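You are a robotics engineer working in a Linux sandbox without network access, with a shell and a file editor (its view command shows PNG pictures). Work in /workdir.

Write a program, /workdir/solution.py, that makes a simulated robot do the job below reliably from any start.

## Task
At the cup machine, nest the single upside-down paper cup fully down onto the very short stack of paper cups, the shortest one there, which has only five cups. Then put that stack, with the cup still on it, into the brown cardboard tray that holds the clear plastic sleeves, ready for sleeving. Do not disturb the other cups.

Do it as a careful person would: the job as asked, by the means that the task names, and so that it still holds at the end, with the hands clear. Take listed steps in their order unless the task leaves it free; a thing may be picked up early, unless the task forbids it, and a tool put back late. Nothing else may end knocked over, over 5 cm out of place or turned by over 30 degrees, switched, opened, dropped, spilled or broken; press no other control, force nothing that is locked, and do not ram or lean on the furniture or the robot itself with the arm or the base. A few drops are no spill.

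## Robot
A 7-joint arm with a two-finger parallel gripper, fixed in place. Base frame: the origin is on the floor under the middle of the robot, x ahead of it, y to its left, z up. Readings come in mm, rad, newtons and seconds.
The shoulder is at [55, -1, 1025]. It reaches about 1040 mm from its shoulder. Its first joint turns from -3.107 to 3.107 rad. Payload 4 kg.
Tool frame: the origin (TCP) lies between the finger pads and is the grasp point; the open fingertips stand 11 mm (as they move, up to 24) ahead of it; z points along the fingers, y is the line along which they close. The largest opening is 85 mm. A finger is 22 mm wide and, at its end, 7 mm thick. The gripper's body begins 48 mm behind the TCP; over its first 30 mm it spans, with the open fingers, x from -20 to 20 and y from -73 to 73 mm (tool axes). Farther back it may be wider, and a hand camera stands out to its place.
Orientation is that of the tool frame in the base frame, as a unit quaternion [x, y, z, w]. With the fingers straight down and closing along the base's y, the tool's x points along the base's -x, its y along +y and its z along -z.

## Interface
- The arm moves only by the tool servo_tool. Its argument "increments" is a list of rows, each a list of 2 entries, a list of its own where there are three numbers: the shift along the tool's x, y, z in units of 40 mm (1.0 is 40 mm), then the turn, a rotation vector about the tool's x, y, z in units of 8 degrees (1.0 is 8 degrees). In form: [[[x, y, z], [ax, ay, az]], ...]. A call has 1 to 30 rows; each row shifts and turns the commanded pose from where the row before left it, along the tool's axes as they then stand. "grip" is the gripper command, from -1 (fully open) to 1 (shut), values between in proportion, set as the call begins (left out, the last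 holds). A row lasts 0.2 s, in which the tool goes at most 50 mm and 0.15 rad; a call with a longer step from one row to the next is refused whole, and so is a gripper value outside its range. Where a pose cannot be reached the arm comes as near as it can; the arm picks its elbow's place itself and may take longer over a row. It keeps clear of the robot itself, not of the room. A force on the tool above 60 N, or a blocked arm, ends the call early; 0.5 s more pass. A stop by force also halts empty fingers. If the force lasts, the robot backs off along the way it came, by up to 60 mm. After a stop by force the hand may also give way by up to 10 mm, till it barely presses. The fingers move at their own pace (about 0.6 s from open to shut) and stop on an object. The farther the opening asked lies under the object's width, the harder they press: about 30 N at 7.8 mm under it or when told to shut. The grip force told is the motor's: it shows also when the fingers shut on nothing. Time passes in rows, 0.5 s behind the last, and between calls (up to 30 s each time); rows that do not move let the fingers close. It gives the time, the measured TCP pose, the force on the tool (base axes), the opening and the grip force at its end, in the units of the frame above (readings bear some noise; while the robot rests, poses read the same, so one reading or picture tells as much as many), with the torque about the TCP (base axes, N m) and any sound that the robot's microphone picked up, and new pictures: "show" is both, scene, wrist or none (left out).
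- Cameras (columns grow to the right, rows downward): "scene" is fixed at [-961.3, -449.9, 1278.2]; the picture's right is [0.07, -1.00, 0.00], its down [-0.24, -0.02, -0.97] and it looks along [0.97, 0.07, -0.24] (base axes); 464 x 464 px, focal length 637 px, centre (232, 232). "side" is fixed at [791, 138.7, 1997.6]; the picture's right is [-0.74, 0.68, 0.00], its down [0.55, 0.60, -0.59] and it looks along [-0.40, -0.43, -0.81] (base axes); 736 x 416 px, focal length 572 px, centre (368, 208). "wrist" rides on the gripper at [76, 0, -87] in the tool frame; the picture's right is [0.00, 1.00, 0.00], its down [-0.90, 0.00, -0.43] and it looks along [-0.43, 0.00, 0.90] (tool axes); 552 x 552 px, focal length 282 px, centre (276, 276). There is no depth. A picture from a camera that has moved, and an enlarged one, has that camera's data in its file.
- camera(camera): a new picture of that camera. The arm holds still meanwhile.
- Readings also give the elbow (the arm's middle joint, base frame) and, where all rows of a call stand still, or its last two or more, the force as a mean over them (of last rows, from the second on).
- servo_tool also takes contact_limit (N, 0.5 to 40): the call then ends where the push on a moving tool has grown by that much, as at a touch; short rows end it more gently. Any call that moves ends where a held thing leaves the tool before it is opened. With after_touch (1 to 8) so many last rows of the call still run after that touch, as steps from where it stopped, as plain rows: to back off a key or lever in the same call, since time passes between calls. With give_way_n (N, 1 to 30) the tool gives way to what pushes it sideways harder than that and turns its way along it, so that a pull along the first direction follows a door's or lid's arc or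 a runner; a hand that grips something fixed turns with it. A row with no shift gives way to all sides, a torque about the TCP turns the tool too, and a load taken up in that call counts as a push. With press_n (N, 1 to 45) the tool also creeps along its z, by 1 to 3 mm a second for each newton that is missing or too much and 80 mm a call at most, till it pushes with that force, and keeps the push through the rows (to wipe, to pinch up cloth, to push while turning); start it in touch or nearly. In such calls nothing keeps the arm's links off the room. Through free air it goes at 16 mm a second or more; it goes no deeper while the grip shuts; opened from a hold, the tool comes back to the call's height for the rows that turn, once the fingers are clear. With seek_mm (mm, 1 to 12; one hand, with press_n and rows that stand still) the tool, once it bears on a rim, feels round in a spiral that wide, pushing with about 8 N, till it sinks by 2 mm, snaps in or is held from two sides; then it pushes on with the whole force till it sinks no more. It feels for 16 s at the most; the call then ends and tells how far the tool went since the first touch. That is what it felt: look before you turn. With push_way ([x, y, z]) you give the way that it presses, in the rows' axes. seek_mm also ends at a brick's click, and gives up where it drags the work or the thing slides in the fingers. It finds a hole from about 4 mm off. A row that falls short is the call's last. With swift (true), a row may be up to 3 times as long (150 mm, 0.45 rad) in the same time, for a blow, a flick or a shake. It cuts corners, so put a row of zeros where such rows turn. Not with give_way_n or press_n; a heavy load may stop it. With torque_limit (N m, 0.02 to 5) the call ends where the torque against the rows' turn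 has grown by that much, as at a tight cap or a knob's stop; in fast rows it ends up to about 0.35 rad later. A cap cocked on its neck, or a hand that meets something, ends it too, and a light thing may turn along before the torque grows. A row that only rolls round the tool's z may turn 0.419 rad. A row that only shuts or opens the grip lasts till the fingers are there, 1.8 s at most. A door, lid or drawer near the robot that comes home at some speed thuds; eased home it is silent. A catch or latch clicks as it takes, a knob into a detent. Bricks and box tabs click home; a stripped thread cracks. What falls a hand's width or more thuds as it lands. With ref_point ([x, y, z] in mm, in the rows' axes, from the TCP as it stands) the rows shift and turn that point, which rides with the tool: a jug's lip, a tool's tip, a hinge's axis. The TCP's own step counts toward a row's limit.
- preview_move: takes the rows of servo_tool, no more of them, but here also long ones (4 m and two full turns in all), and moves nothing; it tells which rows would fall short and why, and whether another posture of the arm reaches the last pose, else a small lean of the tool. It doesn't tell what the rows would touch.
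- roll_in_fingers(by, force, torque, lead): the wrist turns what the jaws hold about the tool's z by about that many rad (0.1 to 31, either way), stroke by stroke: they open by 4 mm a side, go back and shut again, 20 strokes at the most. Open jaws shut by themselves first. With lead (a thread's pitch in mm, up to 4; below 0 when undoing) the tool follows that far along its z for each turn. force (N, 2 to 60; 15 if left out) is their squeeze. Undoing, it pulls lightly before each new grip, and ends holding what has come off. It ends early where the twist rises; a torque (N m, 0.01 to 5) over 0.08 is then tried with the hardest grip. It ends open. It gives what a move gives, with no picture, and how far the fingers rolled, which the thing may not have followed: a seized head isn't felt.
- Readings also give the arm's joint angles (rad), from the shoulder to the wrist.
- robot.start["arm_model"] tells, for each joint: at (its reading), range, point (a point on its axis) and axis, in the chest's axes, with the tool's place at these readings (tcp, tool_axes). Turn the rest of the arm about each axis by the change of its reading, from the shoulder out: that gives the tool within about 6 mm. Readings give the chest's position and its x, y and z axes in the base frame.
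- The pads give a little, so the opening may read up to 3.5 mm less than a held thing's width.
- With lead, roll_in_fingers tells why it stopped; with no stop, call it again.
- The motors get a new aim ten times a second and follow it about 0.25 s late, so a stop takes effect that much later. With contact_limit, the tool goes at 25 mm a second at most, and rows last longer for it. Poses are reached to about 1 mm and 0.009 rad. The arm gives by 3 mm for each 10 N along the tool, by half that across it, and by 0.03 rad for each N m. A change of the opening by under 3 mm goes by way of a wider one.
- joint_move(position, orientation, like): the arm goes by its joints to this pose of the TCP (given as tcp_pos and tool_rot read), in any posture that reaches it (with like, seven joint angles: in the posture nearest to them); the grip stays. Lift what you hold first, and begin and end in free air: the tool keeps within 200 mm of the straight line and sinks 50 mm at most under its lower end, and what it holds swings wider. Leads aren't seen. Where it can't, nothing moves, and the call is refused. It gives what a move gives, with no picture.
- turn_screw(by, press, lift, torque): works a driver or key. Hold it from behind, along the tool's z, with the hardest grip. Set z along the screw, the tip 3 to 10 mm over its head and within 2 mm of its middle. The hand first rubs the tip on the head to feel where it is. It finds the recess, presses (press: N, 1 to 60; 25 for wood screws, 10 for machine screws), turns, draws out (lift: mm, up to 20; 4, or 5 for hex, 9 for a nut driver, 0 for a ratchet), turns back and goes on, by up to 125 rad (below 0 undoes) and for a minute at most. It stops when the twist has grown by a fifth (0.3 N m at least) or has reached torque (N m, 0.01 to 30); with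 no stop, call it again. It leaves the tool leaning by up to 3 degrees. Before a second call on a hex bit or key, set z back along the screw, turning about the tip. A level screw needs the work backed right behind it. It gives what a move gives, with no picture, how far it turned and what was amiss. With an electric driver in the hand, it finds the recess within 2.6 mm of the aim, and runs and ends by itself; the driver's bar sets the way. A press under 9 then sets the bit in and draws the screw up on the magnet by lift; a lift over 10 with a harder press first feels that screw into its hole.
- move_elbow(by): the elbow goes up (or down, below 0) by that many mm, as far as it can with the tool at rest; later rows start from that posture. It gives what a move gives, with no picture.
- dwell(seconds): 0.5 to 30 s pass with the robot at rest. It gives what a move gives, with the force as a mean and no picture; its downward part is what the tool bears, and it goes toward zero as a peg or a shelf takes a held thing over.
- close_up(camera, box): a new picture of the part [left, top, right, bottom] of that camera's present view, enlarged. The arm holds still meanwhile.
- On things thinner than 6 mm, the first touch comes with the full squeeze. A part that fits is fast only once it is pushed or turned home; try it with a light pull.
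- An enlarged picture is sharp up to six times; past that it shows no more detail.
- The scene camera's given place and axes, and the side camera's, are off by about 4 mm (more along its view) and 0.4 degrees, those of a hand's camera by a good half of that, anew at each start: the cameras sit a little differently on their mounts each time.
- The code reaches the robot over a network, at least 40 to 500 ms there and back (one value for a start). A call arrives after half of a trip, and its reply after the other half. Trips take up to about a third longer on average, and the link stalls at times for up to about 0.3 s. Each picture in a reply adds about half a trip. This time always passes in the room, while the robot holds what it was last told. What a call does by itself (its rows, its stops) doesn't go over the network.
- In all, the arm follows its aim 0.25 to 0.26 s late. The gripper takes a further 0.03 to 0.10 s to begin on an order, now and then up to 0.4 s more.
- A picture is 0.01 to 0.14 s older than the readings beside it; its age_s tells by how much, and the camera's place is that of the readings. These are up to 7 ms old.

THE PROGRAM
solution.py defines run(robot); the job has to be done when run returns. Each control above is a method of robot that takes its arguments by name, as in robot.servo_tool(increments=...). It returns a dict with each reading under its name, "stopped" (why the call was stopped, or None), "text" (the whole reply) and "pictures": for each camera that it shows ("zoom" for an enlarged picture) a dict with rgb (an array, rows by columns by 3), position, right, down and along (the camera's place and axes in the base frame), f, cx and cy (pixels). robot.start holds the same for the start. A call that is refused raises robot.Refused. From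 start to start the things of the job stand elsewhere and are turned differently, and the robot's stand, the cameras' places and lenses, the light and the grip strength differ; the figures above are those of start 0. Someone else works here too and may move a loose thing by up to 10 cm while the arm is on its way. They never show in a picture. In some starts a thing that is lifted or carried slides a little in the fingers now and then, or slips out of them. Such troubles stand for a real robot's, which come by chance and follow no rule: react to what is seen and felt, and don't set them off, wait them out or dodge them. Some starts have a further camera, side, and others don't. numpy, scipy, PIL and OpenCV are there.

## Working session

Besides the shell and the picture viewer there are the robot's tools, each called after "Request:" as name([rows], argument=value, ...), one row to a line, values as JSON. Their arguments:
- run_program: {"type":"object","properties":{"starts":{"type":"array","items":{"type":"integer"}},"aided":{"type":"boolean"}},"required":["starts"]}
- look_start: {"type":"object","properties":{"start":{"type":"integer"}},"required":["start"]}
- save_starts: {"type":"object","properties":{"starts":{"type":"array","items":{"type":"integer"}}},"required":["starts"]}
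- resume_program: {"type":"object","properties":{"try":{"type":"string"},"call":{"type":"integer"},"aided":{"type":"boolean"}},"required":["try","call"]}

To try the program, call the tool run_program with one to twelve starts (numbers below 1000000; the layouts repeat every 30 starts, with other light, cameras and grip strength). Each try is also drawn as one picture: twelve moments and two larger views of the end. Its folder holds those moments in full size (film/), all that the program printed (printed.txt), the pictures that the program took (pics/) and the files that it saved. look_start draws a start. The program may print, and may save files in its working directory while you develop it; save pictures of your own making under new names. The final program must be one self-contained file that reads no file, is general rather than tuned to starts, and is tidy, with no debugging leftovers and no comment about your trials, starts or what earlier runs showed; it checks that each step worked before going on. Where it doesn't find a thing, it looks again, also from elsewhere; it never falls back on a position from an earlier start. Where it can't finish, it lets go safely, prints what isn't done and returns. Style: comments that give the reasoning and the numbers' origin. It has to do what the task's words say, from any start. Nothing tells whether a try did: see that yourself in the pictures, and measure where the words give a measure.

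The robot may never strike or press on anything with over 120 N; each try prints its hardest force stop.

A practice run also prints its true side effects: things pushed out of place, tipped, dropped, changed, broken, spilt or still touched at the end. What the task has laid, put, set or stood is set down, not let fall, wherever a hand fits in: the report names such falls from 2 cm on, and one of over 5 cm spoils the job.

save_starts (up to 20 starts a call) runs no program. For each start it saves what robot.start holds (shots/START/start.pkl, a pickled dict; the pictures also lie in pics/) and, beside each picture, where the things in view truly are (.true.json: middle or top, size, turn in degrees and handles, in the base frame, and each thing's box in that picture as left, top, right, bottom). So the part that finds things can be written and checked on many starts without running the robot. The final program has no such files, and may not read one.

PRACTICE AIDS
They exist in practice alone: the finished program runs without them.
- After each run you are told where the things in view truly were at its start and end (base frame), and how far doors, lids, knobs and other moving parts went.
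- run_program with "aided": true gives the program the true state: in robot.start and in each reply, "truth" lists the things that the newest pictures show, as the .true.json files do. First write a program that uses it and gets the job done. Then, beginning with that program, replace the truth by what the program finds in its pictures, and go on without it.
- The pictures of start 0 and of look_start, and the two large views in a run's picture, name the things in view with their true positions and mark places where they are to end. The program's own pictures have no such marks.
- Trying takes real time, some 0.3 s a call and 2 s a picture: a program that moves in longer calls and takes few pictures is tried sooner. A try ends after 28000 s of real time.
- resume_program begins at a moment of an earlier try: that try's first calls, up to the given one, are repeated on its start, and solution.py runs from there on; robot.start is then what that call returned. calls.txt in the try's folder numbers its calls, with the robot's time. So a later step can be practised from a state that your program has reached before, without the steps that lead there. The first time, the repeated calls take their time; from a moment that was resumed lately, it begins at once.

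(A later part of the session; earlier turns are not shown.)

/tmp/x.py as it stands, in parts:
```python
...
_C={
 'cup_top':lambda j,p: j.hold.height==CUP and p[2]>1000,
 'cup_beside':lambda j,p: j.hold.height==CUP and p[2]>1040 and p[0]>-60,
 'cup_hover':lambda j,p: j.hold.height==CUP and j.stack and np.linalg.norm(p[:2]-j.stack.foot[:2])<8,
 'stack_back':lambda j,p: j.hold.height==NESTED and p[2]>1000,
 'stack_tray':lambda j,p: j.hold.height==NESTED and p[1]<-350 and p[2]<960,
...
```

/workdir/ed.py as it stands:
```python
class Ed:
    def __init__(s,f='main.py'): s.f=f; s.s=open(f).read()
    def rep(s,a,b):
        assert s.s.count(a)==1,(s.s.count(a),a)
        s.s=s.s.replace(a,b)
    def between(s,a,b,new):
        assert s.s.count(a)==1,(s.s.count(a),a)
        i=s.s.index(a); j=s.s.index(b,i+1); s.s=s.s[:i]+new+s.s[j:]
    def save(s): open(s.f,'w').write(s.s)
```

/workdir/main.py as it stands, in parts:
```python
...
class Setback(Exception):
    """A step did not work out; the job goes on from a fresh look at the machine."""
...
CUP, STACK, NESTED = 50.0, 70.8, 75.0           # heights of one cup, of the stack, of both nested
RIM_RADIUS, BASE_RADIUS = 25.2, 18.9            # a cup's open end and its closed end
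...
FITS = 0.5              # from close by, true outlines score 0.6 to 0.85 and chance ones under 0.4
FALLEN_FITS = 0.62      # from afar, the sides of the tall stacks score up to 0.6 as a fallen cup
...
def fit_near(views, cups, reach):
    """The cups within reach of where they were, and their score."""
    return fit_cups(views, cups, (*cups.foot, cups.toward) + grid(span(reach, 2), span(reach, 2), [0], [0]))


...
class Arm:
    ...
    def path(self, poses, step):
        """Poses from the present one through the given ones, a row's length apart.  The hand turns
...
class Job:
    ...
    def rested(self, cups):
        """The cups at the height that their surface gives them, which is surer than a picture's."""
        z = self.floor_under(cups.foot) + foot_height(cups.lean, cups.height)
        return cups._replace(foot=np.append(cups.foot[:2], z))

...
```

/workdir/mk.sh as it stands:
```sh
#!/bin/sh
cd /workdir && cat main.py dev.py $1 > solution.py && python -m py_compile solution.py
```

Request:
run_program(starts=[10,15,16,17,18,19], aided=true)

```text
start 10: the program ran to its end; ended at 446 s after 140 calls; force stops 0; side effects: none; picture: runs/027_start10/film.png
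truly, at the start (base frame, mm): paper cup stack middle [660.0, 81.0, 970.0], turned -162.0 degrees; cardboard tray middle [524.0, -392.0, 784.0], turned -90.0 degrees; top cup middle [476.0, -18.0, 872.0], turned 106.0 degrees; top cup middle [478.0, -72.0, 876.0], turned -60.0 degrees; top cup middle [528.0, -103.0, 880.0], turned -90.0 degrees; top cup middle [571.0, -146.0, 918.0], turned -35.0 degrees; paper cup stack middle [477.0, -16.0, 821.0], turned 106.0 degrees; top cup middle [627.0, -114.0, 939.0], turned 60.0 degrees; paper cup stack middle [479.0, -70.0, 823.0], turned -60.0 degrees; top cup middle [579.0, -94.0, 880.0], turned 180.0 degrees; top cup middle [676.0, -96.0, 977.0], turned -123.0 degrees; top cup middle [491.0, -174.0, 859.0], turned 179.0 degrees; paper cup stack middle [529.0, -102.0, 825.0], turned -90.0 degrees; paper cup stack middle [572.0, -147.0, 865.0], turned -35.0 degrees; paper cup stack middle [627.0, -115.0, 886.0], turned 60.0 degrees; deck start button middle [717.0, 53.0, 955.0], slid to -0.0 (shut 0.0, open 3.0)
truly, at the end (base frame, mm): paper cup stack middle [660.0, 81.0, 970.0], turned -162.0 degrees; cardboard tray middle [524.0, -392.0, 784.0], turned -90.0 degrees; top cup middle [455.0, 123.0, 772.0], turned 98.0 degrees; top cup middle [476.0, -18.0, 872.0], turned 106.0 degrees; paper cup stack middle [477.0, -16.0, 821.0], turned 106.0 degrees; top cup middle [478.0, -72.0, 876.0], turned -60.0 degrees; paper cup stack middle [479.0, -70.0, 823.0], turned -60.0 degrees; top cup middle [528.0, -103.0, 880.0], turned -90.0 degrees; paper cup stack middle [591.0, -41.0, 817.0], turned 53.0 degrees; paper cup stack middle [529.0, -102.0, 825.0], turned -90.0 degrees; top cup middle [579.0, -94.0, 880.0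], turned 180.0 degrees; paper cup stack middle [580.0, -94.0, 825.0], turned 180.0 degrees; paper cup stack middle [641.0, -58.0, 825.0], turned 28.0 degrees; top cup middle [491.0, -174.0, 859.0], turned 179.0 degrees; top cup middle [571.0, -146.0, 918.0], turned -35.0 degrees; paper cup stack middle [572.0, -147.0, 865.0], turned -35.0 degrees
truly, parts that move: deck start button slides from 0 (shut) to 3 (open) mm: -0 at the start, -0 to -0 on the way, -0 at the end; deck stop button slides from 0 (shut) to 3 (open) mm: -0 at the start, -0 to -0 on the way, -0 at the end; main switch turns from 0 (shut) to 90 (open) degrees: 90 at the start, 90 to 90 on the way, 90 at the end; green start button slides from 0 (shut) to 4 (open) mm: -0 at the start, -0 to -0 on the way, -0 at the end; red stop button slides from 0 (shut) to 4 (open) mm: -0 at the start, -0 to -0 on the way, -0 at the end
SCENARIO cup_beside
Setback: injected
Setback: the cups are no longer where they were
Setback: the cups are no longer where they were
Setback: the single cup is neither in sight nor down on the stack
Setback: the cups are no longer where they were
Setback: the cups are no longer where they were
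Not done: the cup is not known to be nested, and the stack is not known to stand in the tray (the cups are no longer where they were).

start 15: the program ran to its end; ended at 651 s after 208 calls; force stops 0; side effects: none; picture: runs/027_start15/film.png
truly, at the start (base frame, mm): paper cup stack middle [553.0, -359.0, 970.0], turned 27.0 degrees; cardboard tray middle [128.0, -612.0, 784.0], turned -135.0 degrees; top cup middle [359.0, -314.0, 872.0], turned 61.0 degrees; top cup middle [323.0, -353.0, 876.0], turned -105.0 degrees; top cup middle [398.0, -488.0, 939.0], turned 15.0 degrees; top cup middle [445.0, -510.0, 977.0], turned -168.0 degrees; top cup middle [336.0, -410.0, 880.0], turned -135.0 degrees; top cup middle [336.0, -472.0, 918.0], turned -80.0 degrees; top cup middle [379.0, -440.0, 880.0], turned 135.0 degrees; paper cup stack middle [361.0, -314.0, 821.0], turned 61.0 degrees; deck start button middle [580.0, -434.0, 955.0], slid to -0.0 (shut 0.0, open 3.0); deck stop button middle [598.0, -416.0, 955.0], slid to -0.0 (shut 0.0, open 3.0); paper cup stack middle [446.0, -510.0, 924.0], turned -168.0 degrees; paper cup stack middle [325.0, -353.0, 823.0], turned -105.0 degrees; top cup middle [450.0, -562.0, 993.0], turned 92.0 degrees; paper cup stack middle [398.0, -489.0, 886.0], turned 15.0 degrees
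truly, at the end (base frame, mm): paper cup stack middle [559.0, -188.0, 785.0], turned -165.0 degrees; cardboard tray middle [128.0, -612.0, 784.0], turned -135.0 degrees; top cup middle [709.0, -87.0, 947.0], turned 85.0 degrees; top cup middle [752.0, 31.0, 956.0], turned -106.0 degrees; paper cup stack middle [710.0, -87.0, 895.0], turned 85.0 degrees; paper cup stack middle [752.0, 31.0, 903.0], turned -106.0 degrees; top cup middle [658.0, 113.0, 876.0], turned -160.0 degrees; top cup middle [576.0, 180.0, 876.0], turned 66.0 degrees; counted cup stack middle [658.0, 113.0, 823.0], turned -160.0 degrees; paper cup stack middle [710.0, -87.0, 809.0], turned 85.0 degrees; paper cup stack middle [753.0, 32.0, 813.0], turned -106.0 degrees; top cup middle [559.0, -188.0, 801.0], turned -148.0 degrees; counted cup stack middle [576.0, 180.0, 823.0], turned 66.0 degrees; top cup middle [502.0, 248.0, 876.0], turned -135.0 degrees; deck stop button middle [598.0, -416.0, 955.0], slid to -0.0 (shut 0.0, open 3.0); counted cup stack middle [640.0, 251.0, 823.0], turned 133.0 degrees
truly, parts that move: deck start button slides from 0 (shut) to 3 (open) mm: -0 at the start, -0 to -0 on the way, -0 at the end; deck stop button slides from 0 (shut) to 3 (open) mm: -0 at the start, -0 to -0 on the way, -0 at the end
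SCENARIO stack_back
Setback: injected
Setback: stopped in row 9: the held thing left the tool; the commanded pose is now the measured one
Setback: the arm fell short
Setback: no room for the fingers at the cup
Setback: no room for the fingers at the cup
Setback: no room for the fingers at the cup
Setback: no room for the fingers at the cup
Not done: the cup is not known to be nested, and the stack is not known to stand in the tray (no room for the fingers at the cup).

start 16: the program ran to its end; ended at 564 s after 207 calls; force stops 0; side effects: none; picture: runs/027_start16/film.png
truly, at the start (base frame, mm): paper cup stack middle [669.0, 18.0, 970.0], turned 72.0 degrees; cardboard tray middle [524.0, -442.0, 784.0], turned -90.0 degrees; top cup middle [563.0, 340.0, 947.0], turned 130.0 degrees; paper cup stack middle [563.0, 340.0, 895.0], turned 130.0 degrees; top cup middle [510.0, 453.0, 956.0], turned -61.0 degrees; top cup middle [476.0, -68.0, 872.0], turned 106.0 degrees; top cup middle [510.0, 100.0, 775.0], turned -90.0 degrees; top cup middle [385.0, 445.0, 876.0], turned -115.0 degrees; paper cup stack middle [510.0, 453.0, 903.0], turned -61.0 degrees; top cup middle [280.0, 435.0, 876.0], turned 111.0 degrees; paper cup stack middle [477.0, -66.0, 821.0], turned 106.0 degrees; deck stop button middle [717.0, 29.0, 955.0], slid to -0.0 (shut 0.0, open 3.0); paper cup stack middle [563.0, 340.0, 809.0], turned 130.0 degrees; top cup middle [478.0, -122.0, 876.0], turned -60.0 degrees; deck start button middle [717.0, 3.0, 955.0], slid to -0.0 (shut 0.0, open 3.0); counted cup stack middle [385.0, 445.0, 823.0], turned -115.0 degrees
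truly, at the end (base frame, mm): paper cup stack middle [534.0, -453.0, 797.0], turned 82.0 degrees; cardboard tray middle [524.0, -442.0, 784.0], turned -90.0 degrees; top cup middle [563.0, 340.0, 947.0], turned 130.0 degrees; top cup middle [510.0, 453.0, 956.0], turned -61.0 degrees; paper cup stack middle [563.0, 340.0, 895.0], turned 130.0 degrees; paper cup stack middle [510.0, 453.0, 903.0], turned -61.0 degrees; top cup middle [385.0, 445.0, 876.0], turned -115.0 degrees; top cup middle [280.0, 435.0, 876.0], turned 111.0 degrees; counted cup stack middle [385.0, 445.0, 823.0], turned -115.0 degrees; paper cup stack middle [563.0, 340.0, 809.0], turned 130.0 degrees; counted cup stack middle [280.0, 435.0, 823.0], turned 111.0 degrees; paper cup stack middle [510.0, 454.0, 813.0], turned -61.0 degrees; top cup middle [275.0, 530.0, 876.0], turned 178.0 degrees; top cup middle [180.0, 430.0, 876.0], turned -90.0 degrees; counted cup stack middle [275.0, 530.0, 823.0], turned 178.0 degrees; counted cup stack middle [180.0, 430.0, 823.0], turned -90.0 degrees
truly, parts that move: deck stop button slides from 0 (shut) to 3 (open) mm: -0 at the start, -0 to -0 on the way, -0 at the end; deck start button slides from 0 (shut) to 3 (open) mm: -0 at the start, -0 to -0 on the way, -0 at the end; mould carousel turns from 0 (shut) to 360 (open) degrees: 0 at the start, 0 to 0 on the way, 0 at the end
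SCENARIO cup_beside
Setback: injected
Done: the cup is nested on the short stack, and the stack stands in the tray.

start 17: the program ran to its end; ended at 1117 s after 332 calls; force stops 0; side effects: none; picture: runs/027_start17/film.png
truly, at the start (base frame, mm): paper cup stack middle [657.0, 67.0, 970.0], turned -162.0 degrees; cardboard tray middle [524.0, -392.0, 784.0], turned -90.0 degrees; top cup middle [476.0, -18.0, 872.0], turned 106.0 degrees; top cup middle [478.0, -72.0, 876.0], turned -60.0 degrees; top cup middle [563.0, 390.0, 947.0], turned 130.0 degrees; paper cup stack middle [477.0, -16.0, 821.0], turned 106.0 degrees; top cup middle [528.0, -103.0, 880.0], turned -90.0 degrees; paper cup stack middle [479.0, -70.0, 823.0], turned -60.0 degrees; paper cup stack middle [563.0, 390.0, 895.0], turned 130.0 degrees; deck stop button middle [717.0, 79.0, 955.0], slid to -0.0 (shut 0.0, open 3.0); deck start button middle [717.0, 53.0, 955.0], slid to -0.0 (shut 0.0, open 3.0)
truly, at the end (base frame, mm): paper cup stack middle [530.0, 129.0, 773.0], turned -165.0 degrees; cardboard tray middle [524.0, -392.0, 784.0], turned -90.0 degrees; top cup middle [530.0, 114.0, 772.0], turned -3.0 degrees; top cup middle [476.0, -18.0, 872.0], turned 107.0 degrees; paper cup stack middle [477.0, -16.0, 821.0], turned 106.0 degrees; paper cup stack middle [591.0, -41.0, 817.0], turned 53.0 degrees; top cup middle [478.0, -72.0, 876.0], turned -60.0 degrees; paper cup stack middle [479.0, -70.0, 823.0], turned -60.0 degrees; paper cup stack middle [641.0, -58.0, 825.0], turned 28.0 degrees; top cup middle [579.0, -94.0, 880.0], turned 180.0 degrees; top cup middle [528.0, -103.0, 880.0], turned -90.0 degrees; paper cup stack middle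 [580.0, -94.0, 825.0], turned 180.0 degrees; paper cup stack middle [529.0, -102.0, 825.0], turned -90.0 degrees; deck stop button middle [717.0, 79.0, 955.0], slid to -0.0 (shut 0.0, open 3.0); deck start button middle [717.0, 53.0, 955.0], slid to -0.0 (shut 0.0, open 3.0); paper cup stack middle [627.0, -115.0, 886.0], turned 60.0 degrees
truly, parts that move: deck stop button slides from 0 (shut) to 3 (open) mm: -0 at the start, -0 to -0 on the way, -0 at the end; deck start button slides from 0 (shut) to 3 (open) mm: -0 at the start, -0 to -0 on the way, -0 at the end; main switch turns from 0 (shut) to 90 (open) degrees: 90 at the start, 90 to 90 on the way, 90 at the end; heater switch turns from 0 (shut) to 60 (open) degrees: 0 at the start, 0 to 0 on the way, 0 at the end; green start button slides from 0 (shut) to 4 (open) mm: -0 at the start, -0 to -0 on the way, -0 at the end; red stop button slides from 0 (shut) to 4 (open) mm: -0 at the start, -0 to -0 on the way, -0 at the end
SCENARIO stack_back
Setback: injected
Setback: the cups are no longer where they were
Setback: no room for the fingers at the cup
Setback: the arm fell short
Setback: stopped in row 2: the force on the tool changed by as much as was asked; the commanded pose now lies on the row's line, as far along as the tool got
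Setback: stopped in row 2: the force on the tool changed by as much as was asked; the commanded pose now lies on the row's line, as far along as the tool got
Setback: stopped in row 2: the force on the tool changed by as much as was asked; the commanded pose now lies on the row's line, as far along as the tool got
Setback: stopped in row 2: the force on the tool changed by as much as was asked; the commanded pose now lies on the row's line, as far along as the tool got
Not done: the cup is not known to be nested, and the stack is not known to stand in the tray (stopped in row 2: the force on the tool changed by as much as was asked; the commanded pose now lies on the row's line, as far along as the tool got).

start 18: the program ran to its end; ended at 175 s after 87 calls; force stops 0; side effects: none; picture: runs/027_start18/film.png
truly, at the start (base frame, mm): paper cup stack middle [669.0, 20.0, 970.0], turned 72.0 degrees; cardboard tray middle [524.0, -442.0, 784.0], turned -90.0 degrees; top cup middle [491.0, -224.0, 859.0], turned 179.0 degrees; top cup middle [512.0, -271.0, 859.0], turned -141.0 degrees; top cup middle [571.0, -196.0, 918.0], turned -35.0 degrees; top cup middle [642.0, -309.0, 968.0], turned 164.0 degrees; top cup middle [478.0, -122.0, 876.0], turned -60.0 degrees; top cup middle [528.0, -153.0, 880.0], turned -90.0 degrees; cup shell stack middle [697.0, -408.0, 1180.0], turned -90.0 degrees; paper cup stack middle [490.0, -224.0, 815.0], turned 179.0 degrees; paper cup stack middle [512.0, -272.0, 815.0], turned -141.0 degrees; paper cup stack middle [642.0, -309.0, 916.0], turned 164.0 degrees; paper cup stack middle [572.0, -197.0, 865.0], turned -35.0 degrees; top cup middle [627.0, -164.0, 939.0], turned 60.0 degrees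; top cup middle [691.0, -291.0, 989.0], turned 133.0 degrees; top cup middle [476.0, -68.0, 872.0], turned 106.0 degrees
truly, at the end (base frame, mm): paper cup stack middle [536.0, -451.0, 797.0], turned 82.0 degrees; cardboard tray middle [524.0, -442.0, 784.0], turned -90.0 degrees; top cup middle [563.0, 340.0, 947.0], turned 130.0 degrees; top cup middle [510.0, 453.0, 956.0], turned -61.0 degrees; paper cup stack middle [563.0, 340.0, 895.0], turned 130.0 degrees; paper cup stack middle [510.0, 454.0, 903.0], turned -61.0 degrees; top cup middle [385.0, 445.0, 876.0], turned -115.0 degrees; top cup middle [280.0, 435.0, 876.0], turned 111.0 degrees; counted cup stack middle [385.0, 445.0, 823.0], turned -115.0 degrees; paper cup stack middle [563.0, 340.0, 809.0], turned 130.0 degrees; paper cup stack middle [510.0, 455.0, 813.0], turned -61.0 degrees; counted cup stack middle [280.0, 435.0, 823.0], turned 111.0 degrees; top cup middle [180.0, 430.0, 876.0], turned -90.0 degrees; deck stop button middle [717.0, 29.0, 955.0], slid to -0.0 (shut 0.0, open 3.0); counted cup stack middle [275.0, 530.0, 823.0], turned 178.0 degrees; counted cup stack middle [180.0, 430.0, 823.0], turned -90.0 degrees
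truly, parts that move: deck stop button slides from 0 (shut) to 3 (open) mm: -0 at the start, -0 to -0 on the way, -0 at the end; deck start button slides from 0 (shut) to 3 (open) mm: -0 at the start, -0 to -0 on the way, -0 at the end; mould carousel turns from 0 (shut) to 360 (open) degrees: 0 at the start, 0 to 0 on the way, 0 at the end
SCENARIO moved_cup
Done: the cup is nested on the short stack, and the stack stands in the tray.

start 19: the program ran to its end; ended at 270 s after 113 calls; force stops 0; side effects: none; picture: runs/027_start19/film.png
truly, at the start (base frame, mm): paper cup stack middle [460.0, 568.0, 970.0], turned -109.0 degrees; cardboard tray middle [683.0, 129.0, 784.0], turned -45.0 degrees; top cup middle [424.0, 323.0, 876.0], turned -15.0 degrees; top cup middle [385.0, 360.0, 872.0], turned 151.0 degrees; top cup middle [543.0, 336.0, 918.0], turned 10.0 degrees; top cup middle [481.0, 336.0, 880.0], turned -45.0 degrees; top cup middle [559.0, 398.0, 939.0], turned 105.0 degrees; top cup middle [505.0, 259.0, 859.0], turned -136.0 degrees; top cup middle [581.0, 445.0, 977.0], turned -78.0 degrees; top cup middle [511.0, 379.0, 880.0], turned -135.0 degrees; paper cup stack middle [423.0, 325.0, 823.0], turned -15.0 degrees; paper cup stack middle [543.0, 336.0, 865.0], turned 10.0 degrees; paper cup stack middle [384.0, 361.0, 821.0], turned 151.0 degrees; top cup middle [553.0, 242.0, 859.0], turned -96.0 degrees; paper cup stack middle [560.0, 398.0, 886.0], turned 105.0 degrees; paper cup stack middle [481.0, 338.0, 825.0], turned -45.0 degrees
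truly, at the end (base frame, mm): paper cup stack middle [698.0, 131.0, 797.0], turned -102.0 degrees; cardboard tray middle [683.0, 129.0, 784.0], turned -45.0 degrees; top cup middle [158.0, 709.0, 947.0], turned 175.0 degrees; top cup middle [40.0, 752.0, 956.0], turned -16.0 degrees; paper cup stack middle [158.0, 710.0, 895.0], turned 175.0 degrees; paper cup stack middle [40.0, 752.0, 903.0], turned -16.0 degrees; top cup middle [-43.0, 658.0, 876.0], turned -70.0 degrees; top cup middle [-110.0, 576.0, 876.0], turned 156.0 degrees; counted cup stack middle [-43.0, 658.0, 823.0], turned -70.0 degrees; paper cup stack middle [157.0, 710.0, 809.0], turned 175.0 degrees; counted cup stack middle [-110.0, 576.0, 823.0], turned 156.0 degrees; paper cup stack middle [39.0, 753.0, 813.0], turned -16.0 degrees; top cup middle [-181.0, 640.0, 876.0], turned -137.0 degrees; top cup middle [-177.0, 502.0, 876.0], turned -45.0 degrees; counted cup stack middle [-181.0, 640.0, 823.0], turned -137.0 degrees; counted cup stack middle [-177.0, 502.0, 823.0], turned -45.0 degrees
truly, parts that move: main switch turns from 0 (shut) to 90 (open) degrees: 90 at the start, 90 to 90 on the way, 90 at the end; green start button slides from 0 (shut) to 4 (open) mm: -0 at the start, -0 to -0 on the way, -0 at the end; deck stop button slides from 0 (shut) to 3 (open) mm: -0 at the start, -0 to -0 on the way, -0 at the end; deck start button slides from 0 (shut) to 3 (open) mm: -0 at the start, -0 to -0 on the way, -0 at the end; red stop button slides from 0 (shut) to 4 (open) mm: -0 at the start, -0 to -0 on the way, -0 at the end; mould carousel turns from 0 (shut) to 360 (open) degrees: 0 at the start, 0 to 0 on the way, 0 at the end
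SCENARIO miss_cup
Setback: the single cup is neither in sight nor down on the stack
Done: the cup is nested on the short stack, and the stack stands in the tray.
```

```bash
cd /workdir; for s in 10 15 17; do echo "#### $s"; sed -n '/INJECT/,$p' runs/027_start$s/log.txt | grep -v "swing \[\|find_t\|look.*az180 t-30 op 8\|   grip\|== survey\|== free_hand\|== put_right" | grep -v "   move.*T [0-9.]* q.*\] *$" | cut -c1-150 | head -58; done
```

```text
#### 10
INJECT slip at [-12.8 90.5 1057.7]
   move [-13.3 90.4 1057.6] az85 t20 op 36.3 0.1 T 82.5 q 0.3 0.6 0.6 1.1 -0.7 1.6 -1.4 e[-326.0 65.0 1366.0] injected 
PRINT Setback: injected
   swing REFUSED
== fallen (_,_,_,_,_) 50.00 None
    fit_outline ([-141.0 136.6 771.9 197.2],0.63) 21.8s
    fit_outline ([-32.7 -33.4 790.8 0.0],0.56) 4.2s
== pick cup <16>
   look [-191.2 120.6 843.2] az197 t-21 op 59.9 0.2 T 148.5   #15 | st [39.0 86.0 970.0] t0 | cup [-166.0 128.0 772.0] t96
    fit_outline ([-140.2 141.7 783.0 204.8],0.46) 2.9s
    fit_outline ([-140.5 139.7 778.8 196.5],0.45) 3.0s
PRINT Setback: the cups are no longer where they were
   swing REFUSED
== fallen (_,_,_,_,_) 50.00 None
    fit_outline ([-140.3 137.1 775.4 194.8],0.64) 31.7s
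    fit_outline ([-35.4 -32.7 800.0 0.0],0.58) 6.2s
== pick cup <16>
   look [-192.1 125.3 842.1] az195 t-21 op 60.1 0.1 T 219.2   #21 | st [39.0 86.0 970.0] t0 | cup [-166.0 128.0 772.0] t96
    fit_outline ([-140.1 139.3 777.9 195.5],0.46) 2.8s
    fit_outline ([-140.1 139.3 777.9 195.5],0.46) 3.0s
PRINT Setback: the cups are no longer where they were
   swing REFUSED
== fallen (_,_,_,_,_) 50.00 None
    fit_outline ([-139.4 125.3 783.3 177.5],0.62) 31.4s
    fit_outline ([-30.6 -33.0 776.0 0.0],0.60) 7.4s
== feel_for_cup
   look [41.0 85.3 1085.0] az90 t0 op 30.5 0.0 T 292.5   #27 | st [39.0 86.0 970.0] t0
    fit_outline ([39.2 87.9 933.4 0.0],0.65) 1.2s
   move [39.7 89.2 1029.4] az90 t-0 op 30.5 0.3 T 299.2 q 0.3 0.8 0.5 0.8 -0.4 1.6 -1.5 e[-274.0 96.0 1320.0] stopped in row 9: the force on the tool 
PRINT Setback: the single cup is neither in sight nor down on the stack
   swing REFUSED
== fallen (_,_,_,_,_) 50.00 None
    fit_outline ([-140.7 136.2 773.4 193.0],0.64) 31.3s
    fit_outline ([-33.8 -23.8 805.7 0.0],0.55) 6.9s
== pick cup <16>
   look [-192.2 124.0 844.2] az193 t-21 op 60.4 0.1 T 364.1   #33 | st [39.0 86.0 970.0] t0 | cup [-166.0 128.0 772.0] t96
    fit_outline ([-140.4 140.2 779.7 195.0],0.45) 4.0s
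    fit_outline ([-140.4 140.2 779.7 195.0],0.45) 3.8s
PRINT Setback: the cups are no longer where they were
== fallen (_,_,_,_,_) 50.00 None
    fit_outline ([-140.3 136.7 774.9 194.8],0.64) 31.1s
    fit_outline ([-31.9 -32.8 786.5 0.0],0.57) 6.3s
== pick cup <16>
   look [-191.8 122.0 844.6] az195 t-21 op 60.7 0.0 T 435.2   #39 | st [39.0 86.0 970.0] t0 | cup [-166.0 128.0 772.0] t96
    fit_outline ([-139.8 139.3 778.5 193.0],0.45) 2.8s
    fit_outline ([-139.8 139.3 778.5 193.0],0.45) 2.5s
PRINT Setback: the cups are no longer where they were
PRINT Not done: the cup is not known to be nested, and the stack is not known to stand in the tray (the cups are no longer where they were).
frame error at stack [-0.5 0.1 0.0] yaw 0.15
FRAME [620.7 -5.0 0.0] 0.15 [1.0 0.9 -2.2]
#### 15
INJECT slip at [-15.4 87.2 1011.7]
   move [-15.1 87.2 1011.5] az180 t-45 op 45.2 0.1 T 117.3 q -0.2 0.3 0.4 2.0 0.3 0.1 -0.5 e[-479.0 64.0 1429.0] injected 
PRINT Setback: injected
== fallen (_,_,_,_,_) 75.00
    fit_outline ([-26.3 106.7 782.0 183.8],0.80) 34.8s
    fit_outline ([-34.9 -33.6 819.6 0.0],0.53) 6.4s
== pick stack <16>
   raise_elbow [-94.8 101.8 837.5] az184 t-37 op 59.9 0.1 T 185.1 q -0.2 0.6 0.4 2.3 0.1 -0.3 -0.4 e[-384.0 118.0 1378.0]  
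   look [-94.8 101.8 837.6] az184 t-37 op 59.9 0.2 T 185.9   #19 | st [-60.9 103.0 774.0] t97 | cup [-75.8 102.3 772.0] t97
    fit_outline ([-27.0 106.6 779.9 183.5],0.83) 2.7s
== set_aside
   look [-95.8 174.0 807.2] az330 t60 op 49.9 38.5 T 206.6   #20 | st [-68.0 156.8 813.0] t54 | cup [-58.1 151.1 821.0] t54
    fit_outline ([19.6 -0.9 35.5 89.9],0.40) 5.0s
== lower [-90.0 170.0 750.0] _ 3 0
   move [-96.1 173.7 785.9] az330 t60 op 49.9 38.3 T 213.6 q 0.0 1.0 -0.1 2.0 1.7 1.1 0.2 e[-321.0 250.0 1248.0] stopped in row 6: the force on the to
   look [-95.8 173.6 785.9] az330 t60 op 49.9 38.5 T 214.5   #21 | st [-68.7 156.1 791.0] t54 | cup [-58.8 150.4 800.0] t54
    fit_outline ([24.7 0.4 25.4 66.1],0.35) 4.1s
== release
== fallen (_,_,_,_,_) 75.00
    fit_outline ([-87.2 167.5 782.1 329.2],0.84) 34.5s
    fit_outline ([-146.8 -61.9 814.7 0.0],0.59) 8.3s
== pick stack <16>
   look [-61.7 151.8 851.7] az329 t0 op 60.0 0.0 T 289.7   #27 | st [-56.0 149.0 774.0] t97 | cup [-44.0 141.2 772.0] t97
    fit_outline ([-87.8 167.9 779.7 329.2],0.84) 3.2s
== set_aside
   move [-90.0 91.5 810.6] az270 t-0 op 41.5 0.0 T 302.1 q -0.7 0.7 -0.2 1.6 0.2 0.8 1.2 e[-299.0 7.0 1343.0] stopped in row 9: the held thing left th
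PRINT Setback: stopped in row 9: the held thing left the tool; the commanded pose is now the measured one
== fallen (_,_,_,_,_) 75.00
    fit_outline ([-91.4 150.5 781.2 274.2],0.81) 33.8s
    fit_outline ([-90.9 111.1 820.8 0.0],0.61) 6.9s
== pick stack <16>
   look [-87.2 87.8 841.6] az94 t29 op 60.1 0.1 T 370.6   #33 | st [-88.5 113.6 774.0] t97 | cup [-87.1 99.5 772.0] t97
    fit_outline ([-91.2 149.5 779.1 273.8],0.63) 2.9s
== set_aside
   raise_elbow [-95.4 223.2 906.8] az160 t-68 op 50.1 38.0 T 391.0 q 0.4 0.8 0.2 2.1 1.6 1.0 -2.8 e[-448.0 271.0 1322.0]  
   look [-96.1 222.2 807.3] az160 t-68 op 50.1 38.8 T 393.2   #34 | st [-80.7 214.7 813.0] t22 | cup [-75.1 213.3 828.0] t22
    fit_outline ([-21.0 -0.5 11.6 -90.2],0.67) 4.1s
== lower [-90.0 220.0 750.0] _ 3 0
   move [-98.8 223.1 780.0] az160 t-80 op 50.1 38.7 T 399.6 q -0.1 1.4 -0.5 1.9 2.0 1.9 -3.1 e[-247.0 248.0 1103.0] stopped in row 8: the force on the
   look [-98.9 222.2 779.6] az160 t-80 op 50.1 38.4 T 400.4   #35 | st [-85.7 215.5 790.0] t8 | cup [-82.9 215.5 806.0] t9
    fit_outline ([-20.7 -0.6 11.9 -89.8],0.70) 2.2s
== release
PRINT Setback: the arm fell short
   raise_elbow [-222.7 -43.2 1135.8] az180 t-30 op 85.2 0.0 T 419.6 q -0.6 -0.3 0.3 1.9 0.0 1.0 0.1 e[-690.0 -29.0 1427.0]  
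== fallen (_,_,_,_,_) 50.00 None
    fit_outline ([-97.2 199.4 798.3 74.2],0.70) 28.5s
    fit_outline ([-94.9 213.7 801.1 0.0],0.64) 5.8s
== pick cup <16>
PRINT Setback: no room for the fingers at the cup
== fallen (_,_,_,_,_) 50.00 None
    fit_outline ([-98.6 199.3 799.9 70.2],0.68) 28.1s
    fit_outline ([-95.3 219.3 787.6 0.0],0.59) 6.6s
== pick cup <16>
PRINT Setback: no room for the fingers at the cup
== fallen (_,_,_,_,_) 50.00 None
    fit_outline ([-95.7 202.8 792.9 77.2],0.71) 27.6s
    fit_outline ([-94.9 213.7 800.2 0.0],0.65) 5.7s
== pick cup <16>
#### 17
INJECT slip at [-17.1 84.0 1010.7]
   move [-16.7 83.8 1010.3] az180 t-45 op 45.3 0.0 T 128.8 q 0.7 0.2 0.5 2.1 0.2 0.1 -0.4 e[-474.0 66.0 1432.0] injected 
PRINT Setback: injected
   raise_elbow [-221.8 -45.7 1166.4] az180 t-30 op 85.2 0.2 T 141.4 q 0.2 -0.3 0.3 1.9 0.1 1.1 0.1 e[-693.0 -32.0 1422.0]  
   swing REFUSED
== fallen (_,_,_,_,_) 75.00
    fit_outline ([-168.4 -433.5 779.9 97.5],0.51) 33.8s
    fit_outline ([-136.7 75.0 827.5 0.0],0.76) 7.3s
== pick stack (Hold([-16.9 0.0 -9.3],-140,75.00,47.50),Hold([16.9 0.0 -9.3],140,75.00,47.50),Hold([-18.8 0.0 -4.6],-125,75.00,47.50),Hold([18.8 0.0 -4
   look [-125.7 125.7 862.7] az260 t40 op 60.1 0.0 T 199.9   #19 | st [-137.0 73.0 790.0] t180 | cup [-137.0 73.0 775.0] t180
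    fit_outline ([-136.6 75.2 826.3 0.0],0.70) 1.0s
== set_aside
   raise_elbow [-89.9 239.0 848.4] az270 t-43 op 49.8 42.0 T 216.1 q -0.1 0.8 -0.2 1.8 -0.9 0.8 2.2 e[-268.0 -25.0 1327.0]  
   look [-90.8 238.3 812.0] az270 t-43 op 49.8 42.6 T 218.5   #20 | st [-92.0 254.0 801.0] t97 | cup [-92.0 268.0 799.0] t97
    fit_outline ([-17.2 0.1 -9.4 -140.5],0.77) 3.1s
== lower [-90.0 220.0 777.9] 270 3 97.00
   move [-90.7 238.9 784.0] az270 t-43 op 49.8 41.9 T 224.2 q -0.1 0.9 -0.3 1.8 -1.0 0.7 2.4 e[-231.0 -41.0 1281.0] stopped in row 8: the force on the
   look [-90.7 238.9 784.0] az270 t-43 op 49.8 42.0 T 225.2   #21 | st [-92.0 255.0 774.0] t97 | cup [-92.0 269.0 772.0] t97
    fit_outline ([-17.2 -0.1 -9.7 -140.5],0.80) 2.8s
== release
   swing REFUSED
== fallen (_,_,_,_,_) 75.00
    fit_outline ([-92.9 220.2 781.0 89.2],0.85) 31.7s
    fit_outline ([-147.3 -61.3 821.8 0.0],0.57) 5.9s
== pick stack <16>
   look [-91.9 263.7 850.6] az89 t-11 op 60.5 0.1 T 299.9   #27 | st [-93.0 255.0 774.0] t97 | cup [-93.0 269.0 772.0] t97
    fit_outline ([-92.1 220.4 779.4 89.8],0.83) 3.2s
== set_aside
   look [-89.8 196.6 810.7] az90 t-11 op 49.5 41.9 T 313.8   #28 | st [-91.0 202.0 804.0] t97 | cup [-91.0 217.0 802.0] t97
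    fit_outline ([27.3 0.4 10.9 82.6],0.77) 4.1s
== lower [-90.0 170.0 777.9] 90 3 -97.00
   move [-88.6 198.9 782.0] az90 t-13 op 49.5 41.5 T 320.6 q 0.7 0.9 0.4 1.5 -0.1 0.9 -1.9 e[-316.0 219.0 1295.0] stopped in row 8: the force on the t
   look [-88.5 199.0 782.2] az90 t-13 op 49.5 41.9 T 321.6   #29 | st [-90.0 204.0 775.0] t96 | cup [-90.0 219.0 774.0] t96
    fit_outline ([27.8 0.2 9.2 82.4],0.79) 3.6s
== release
   swing REFUSED
== fallen (_,_,_,_,_) 75.00
    fit_outline ([-90.2 168.7 781.1 89.5],0.85) 35.2s
    fit_outline ([-32.6 -32.8 819.0 0.0],0.56) 7.5s
== pick stack <16>
   look [-90.2 223.0 848.4] az89 t-21 op 60.4 0.0 T 397.7   #35 | st [-90.0 203.0 773.0] t97 | cup [-90.0 218.0 772.0] t97
    fit_outline ([-89.9 168.6 780.0 89.0],0.83) 2.9s
== set_aside
   look [-96.6 223.0 808.1] az340 t76 op 49.8 41.7 T 431.9   #36 | st [-92.0 220.0 815.0] t0 | cup [-92.0 220.0 830.0] t0
    fit_outline ([23.2 0.8 23.5 64.9],0.55) 2.6s
== lower [-90.0 220.0 750.0] _ 3 0
   move [-98.4 221.6 781.7] az340 t69 op 49.8 41.5 T 436.9 q 1.0 1.1 -0.1 2.1 1.8 1.3 -0.0 e[-337.0 311.0 1207.0] stopped in row 8: the force on the t
   look [-98.8 222.7 781.8] az340 t69 op 49.8 41.6 T 438.0   #37 | st [-94.0 220.0 788.0] t3 | cup [-94.0 219.0 803.0] t3
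    fit_outline ([2.9 3.1 36.6 60.6],0.52) 2.4s
== release
   swing REFUSED
== fallen (_,_,_,_,_) 50.00 None
    fit_outline ([-101.8 201.7 798.3 74.2],0.66) 27.7s
    fit_outline ([-98.5 216.0 801.4 0.0],0.69) 6.2s
== pick cup (Hold([-16.9 0.0 -9.3],-140,50.00,47.50),Hold([16.9 0.0 -9.3],140,50.00,47.50),Hold([-18.8 0.0 -4.6],-125,50.00,47.50),Hold([18.8 0.0 -4.6
   look [-116.3 167.5 837.8] az70 t40 op 60.5 0.2 T 514.6   #43 | st [-96.0 221.0 785.0] t0 | cup [-96.0 221.0 800.0] t0
    fit_outline ([-100.6 216.8 801.0 0.0],0.39) 1.2s
    fit_outline ([-100.6 216.8 801.0 0.0],0.39) 1.4s
```

```bash
cd /workdir; cat > /tmp/e.py <<'E'
import sys; sys.path.insert(0,'/workdir')
from ed import Ed
e=Ed()
e.rep('''        above, a fallen cup and a standing one can pass for each other, so the better outline decides."""''','''        above, standing cups can pass for fallen ones: the stack's place is ruled out, and against a
        single cup that seems to stand, the better outline decides."""''')
e.rep('''        needed = max(FALLEN_FITS, fit_near(views, standing, 6)[1] if standing else 0)
        return self.rested(found) if value > needed else standing
''','''        needed = max(FALLEN_FITS, fit_near(views, standing, 6)[1] if standing else 0)
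        if value < needed or (self.stack and found.apart(self.stack) < 2 * BASE_RADIUS):
            return standing
        return self.rested(found)
''')
e.rep('''    def grasps(self, hold):''','''    def apart(self, other):
        return np.linalg.norm((self.foot - other.foot)[:2])

    def grasps(self, hold):''')
e.between('''        """Where the cups are in this view;''','    def check_hand','''        """Where the cups are in this view; someone may have moved them by up to 100 mm.  Half-hidden
        cups fit less well, which will do if nothing in that range fits better than their old place."""
        found, value = fit_near([view], cups, 12)
        if value < FITS:
            found, value = fit_near([view], cups, 110)
        if value < (CHANCE_FITS if found.apart(cups) < 8 else FITS):
            raise Setback("the cups are no longer where they were")
        return self.rested(found)

''')
e.rep('''FITS = 0.5              # from close by, true outlines score 0.6 to 0.85 and chance ones under 0.4
''','''FITS = 0.5              # from close by, true outlines score 0.6 to 0.85
CHANCE_FITS = 0.42      # and chance ones stay under 0.4
''')
e.rep('if np.linalg.norm(seen.foot - cups.foot) < 6:','if seen.apart(cups) < 6:')
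e.rep('''            if np.linalg.norm(self.stack.foot - before.foot) > 10:
                continue''','''            if self.stack.apart(before) > 10:
                continue''')
e.rep('''        if np.linalg.norm(self.stack.foot - before.foot) > 10:
            raise''','''        if self.stack.apart(before) > 10:
            raise''')
e.save()
E
python /tmp/e.py; cat >> inj.py <<'E'
_C['cup_low']=lambda j,p: j.hold.height==CUP and p[2]>830
_C['stack_low']=lambda j,p: j.hold.height==NESTED and p[1]<-350 and p[2]<880
E
(cat inj.py; echo "_PLAN={17:'stack_back',20:'cup_hover',21:'cup_low',22:'stack_low',23:'stack_lift',24:'cup_low'}") > /tmp/x.py; ./mk.sh /tmp/x.py; echo ok
```

```text
ok
```

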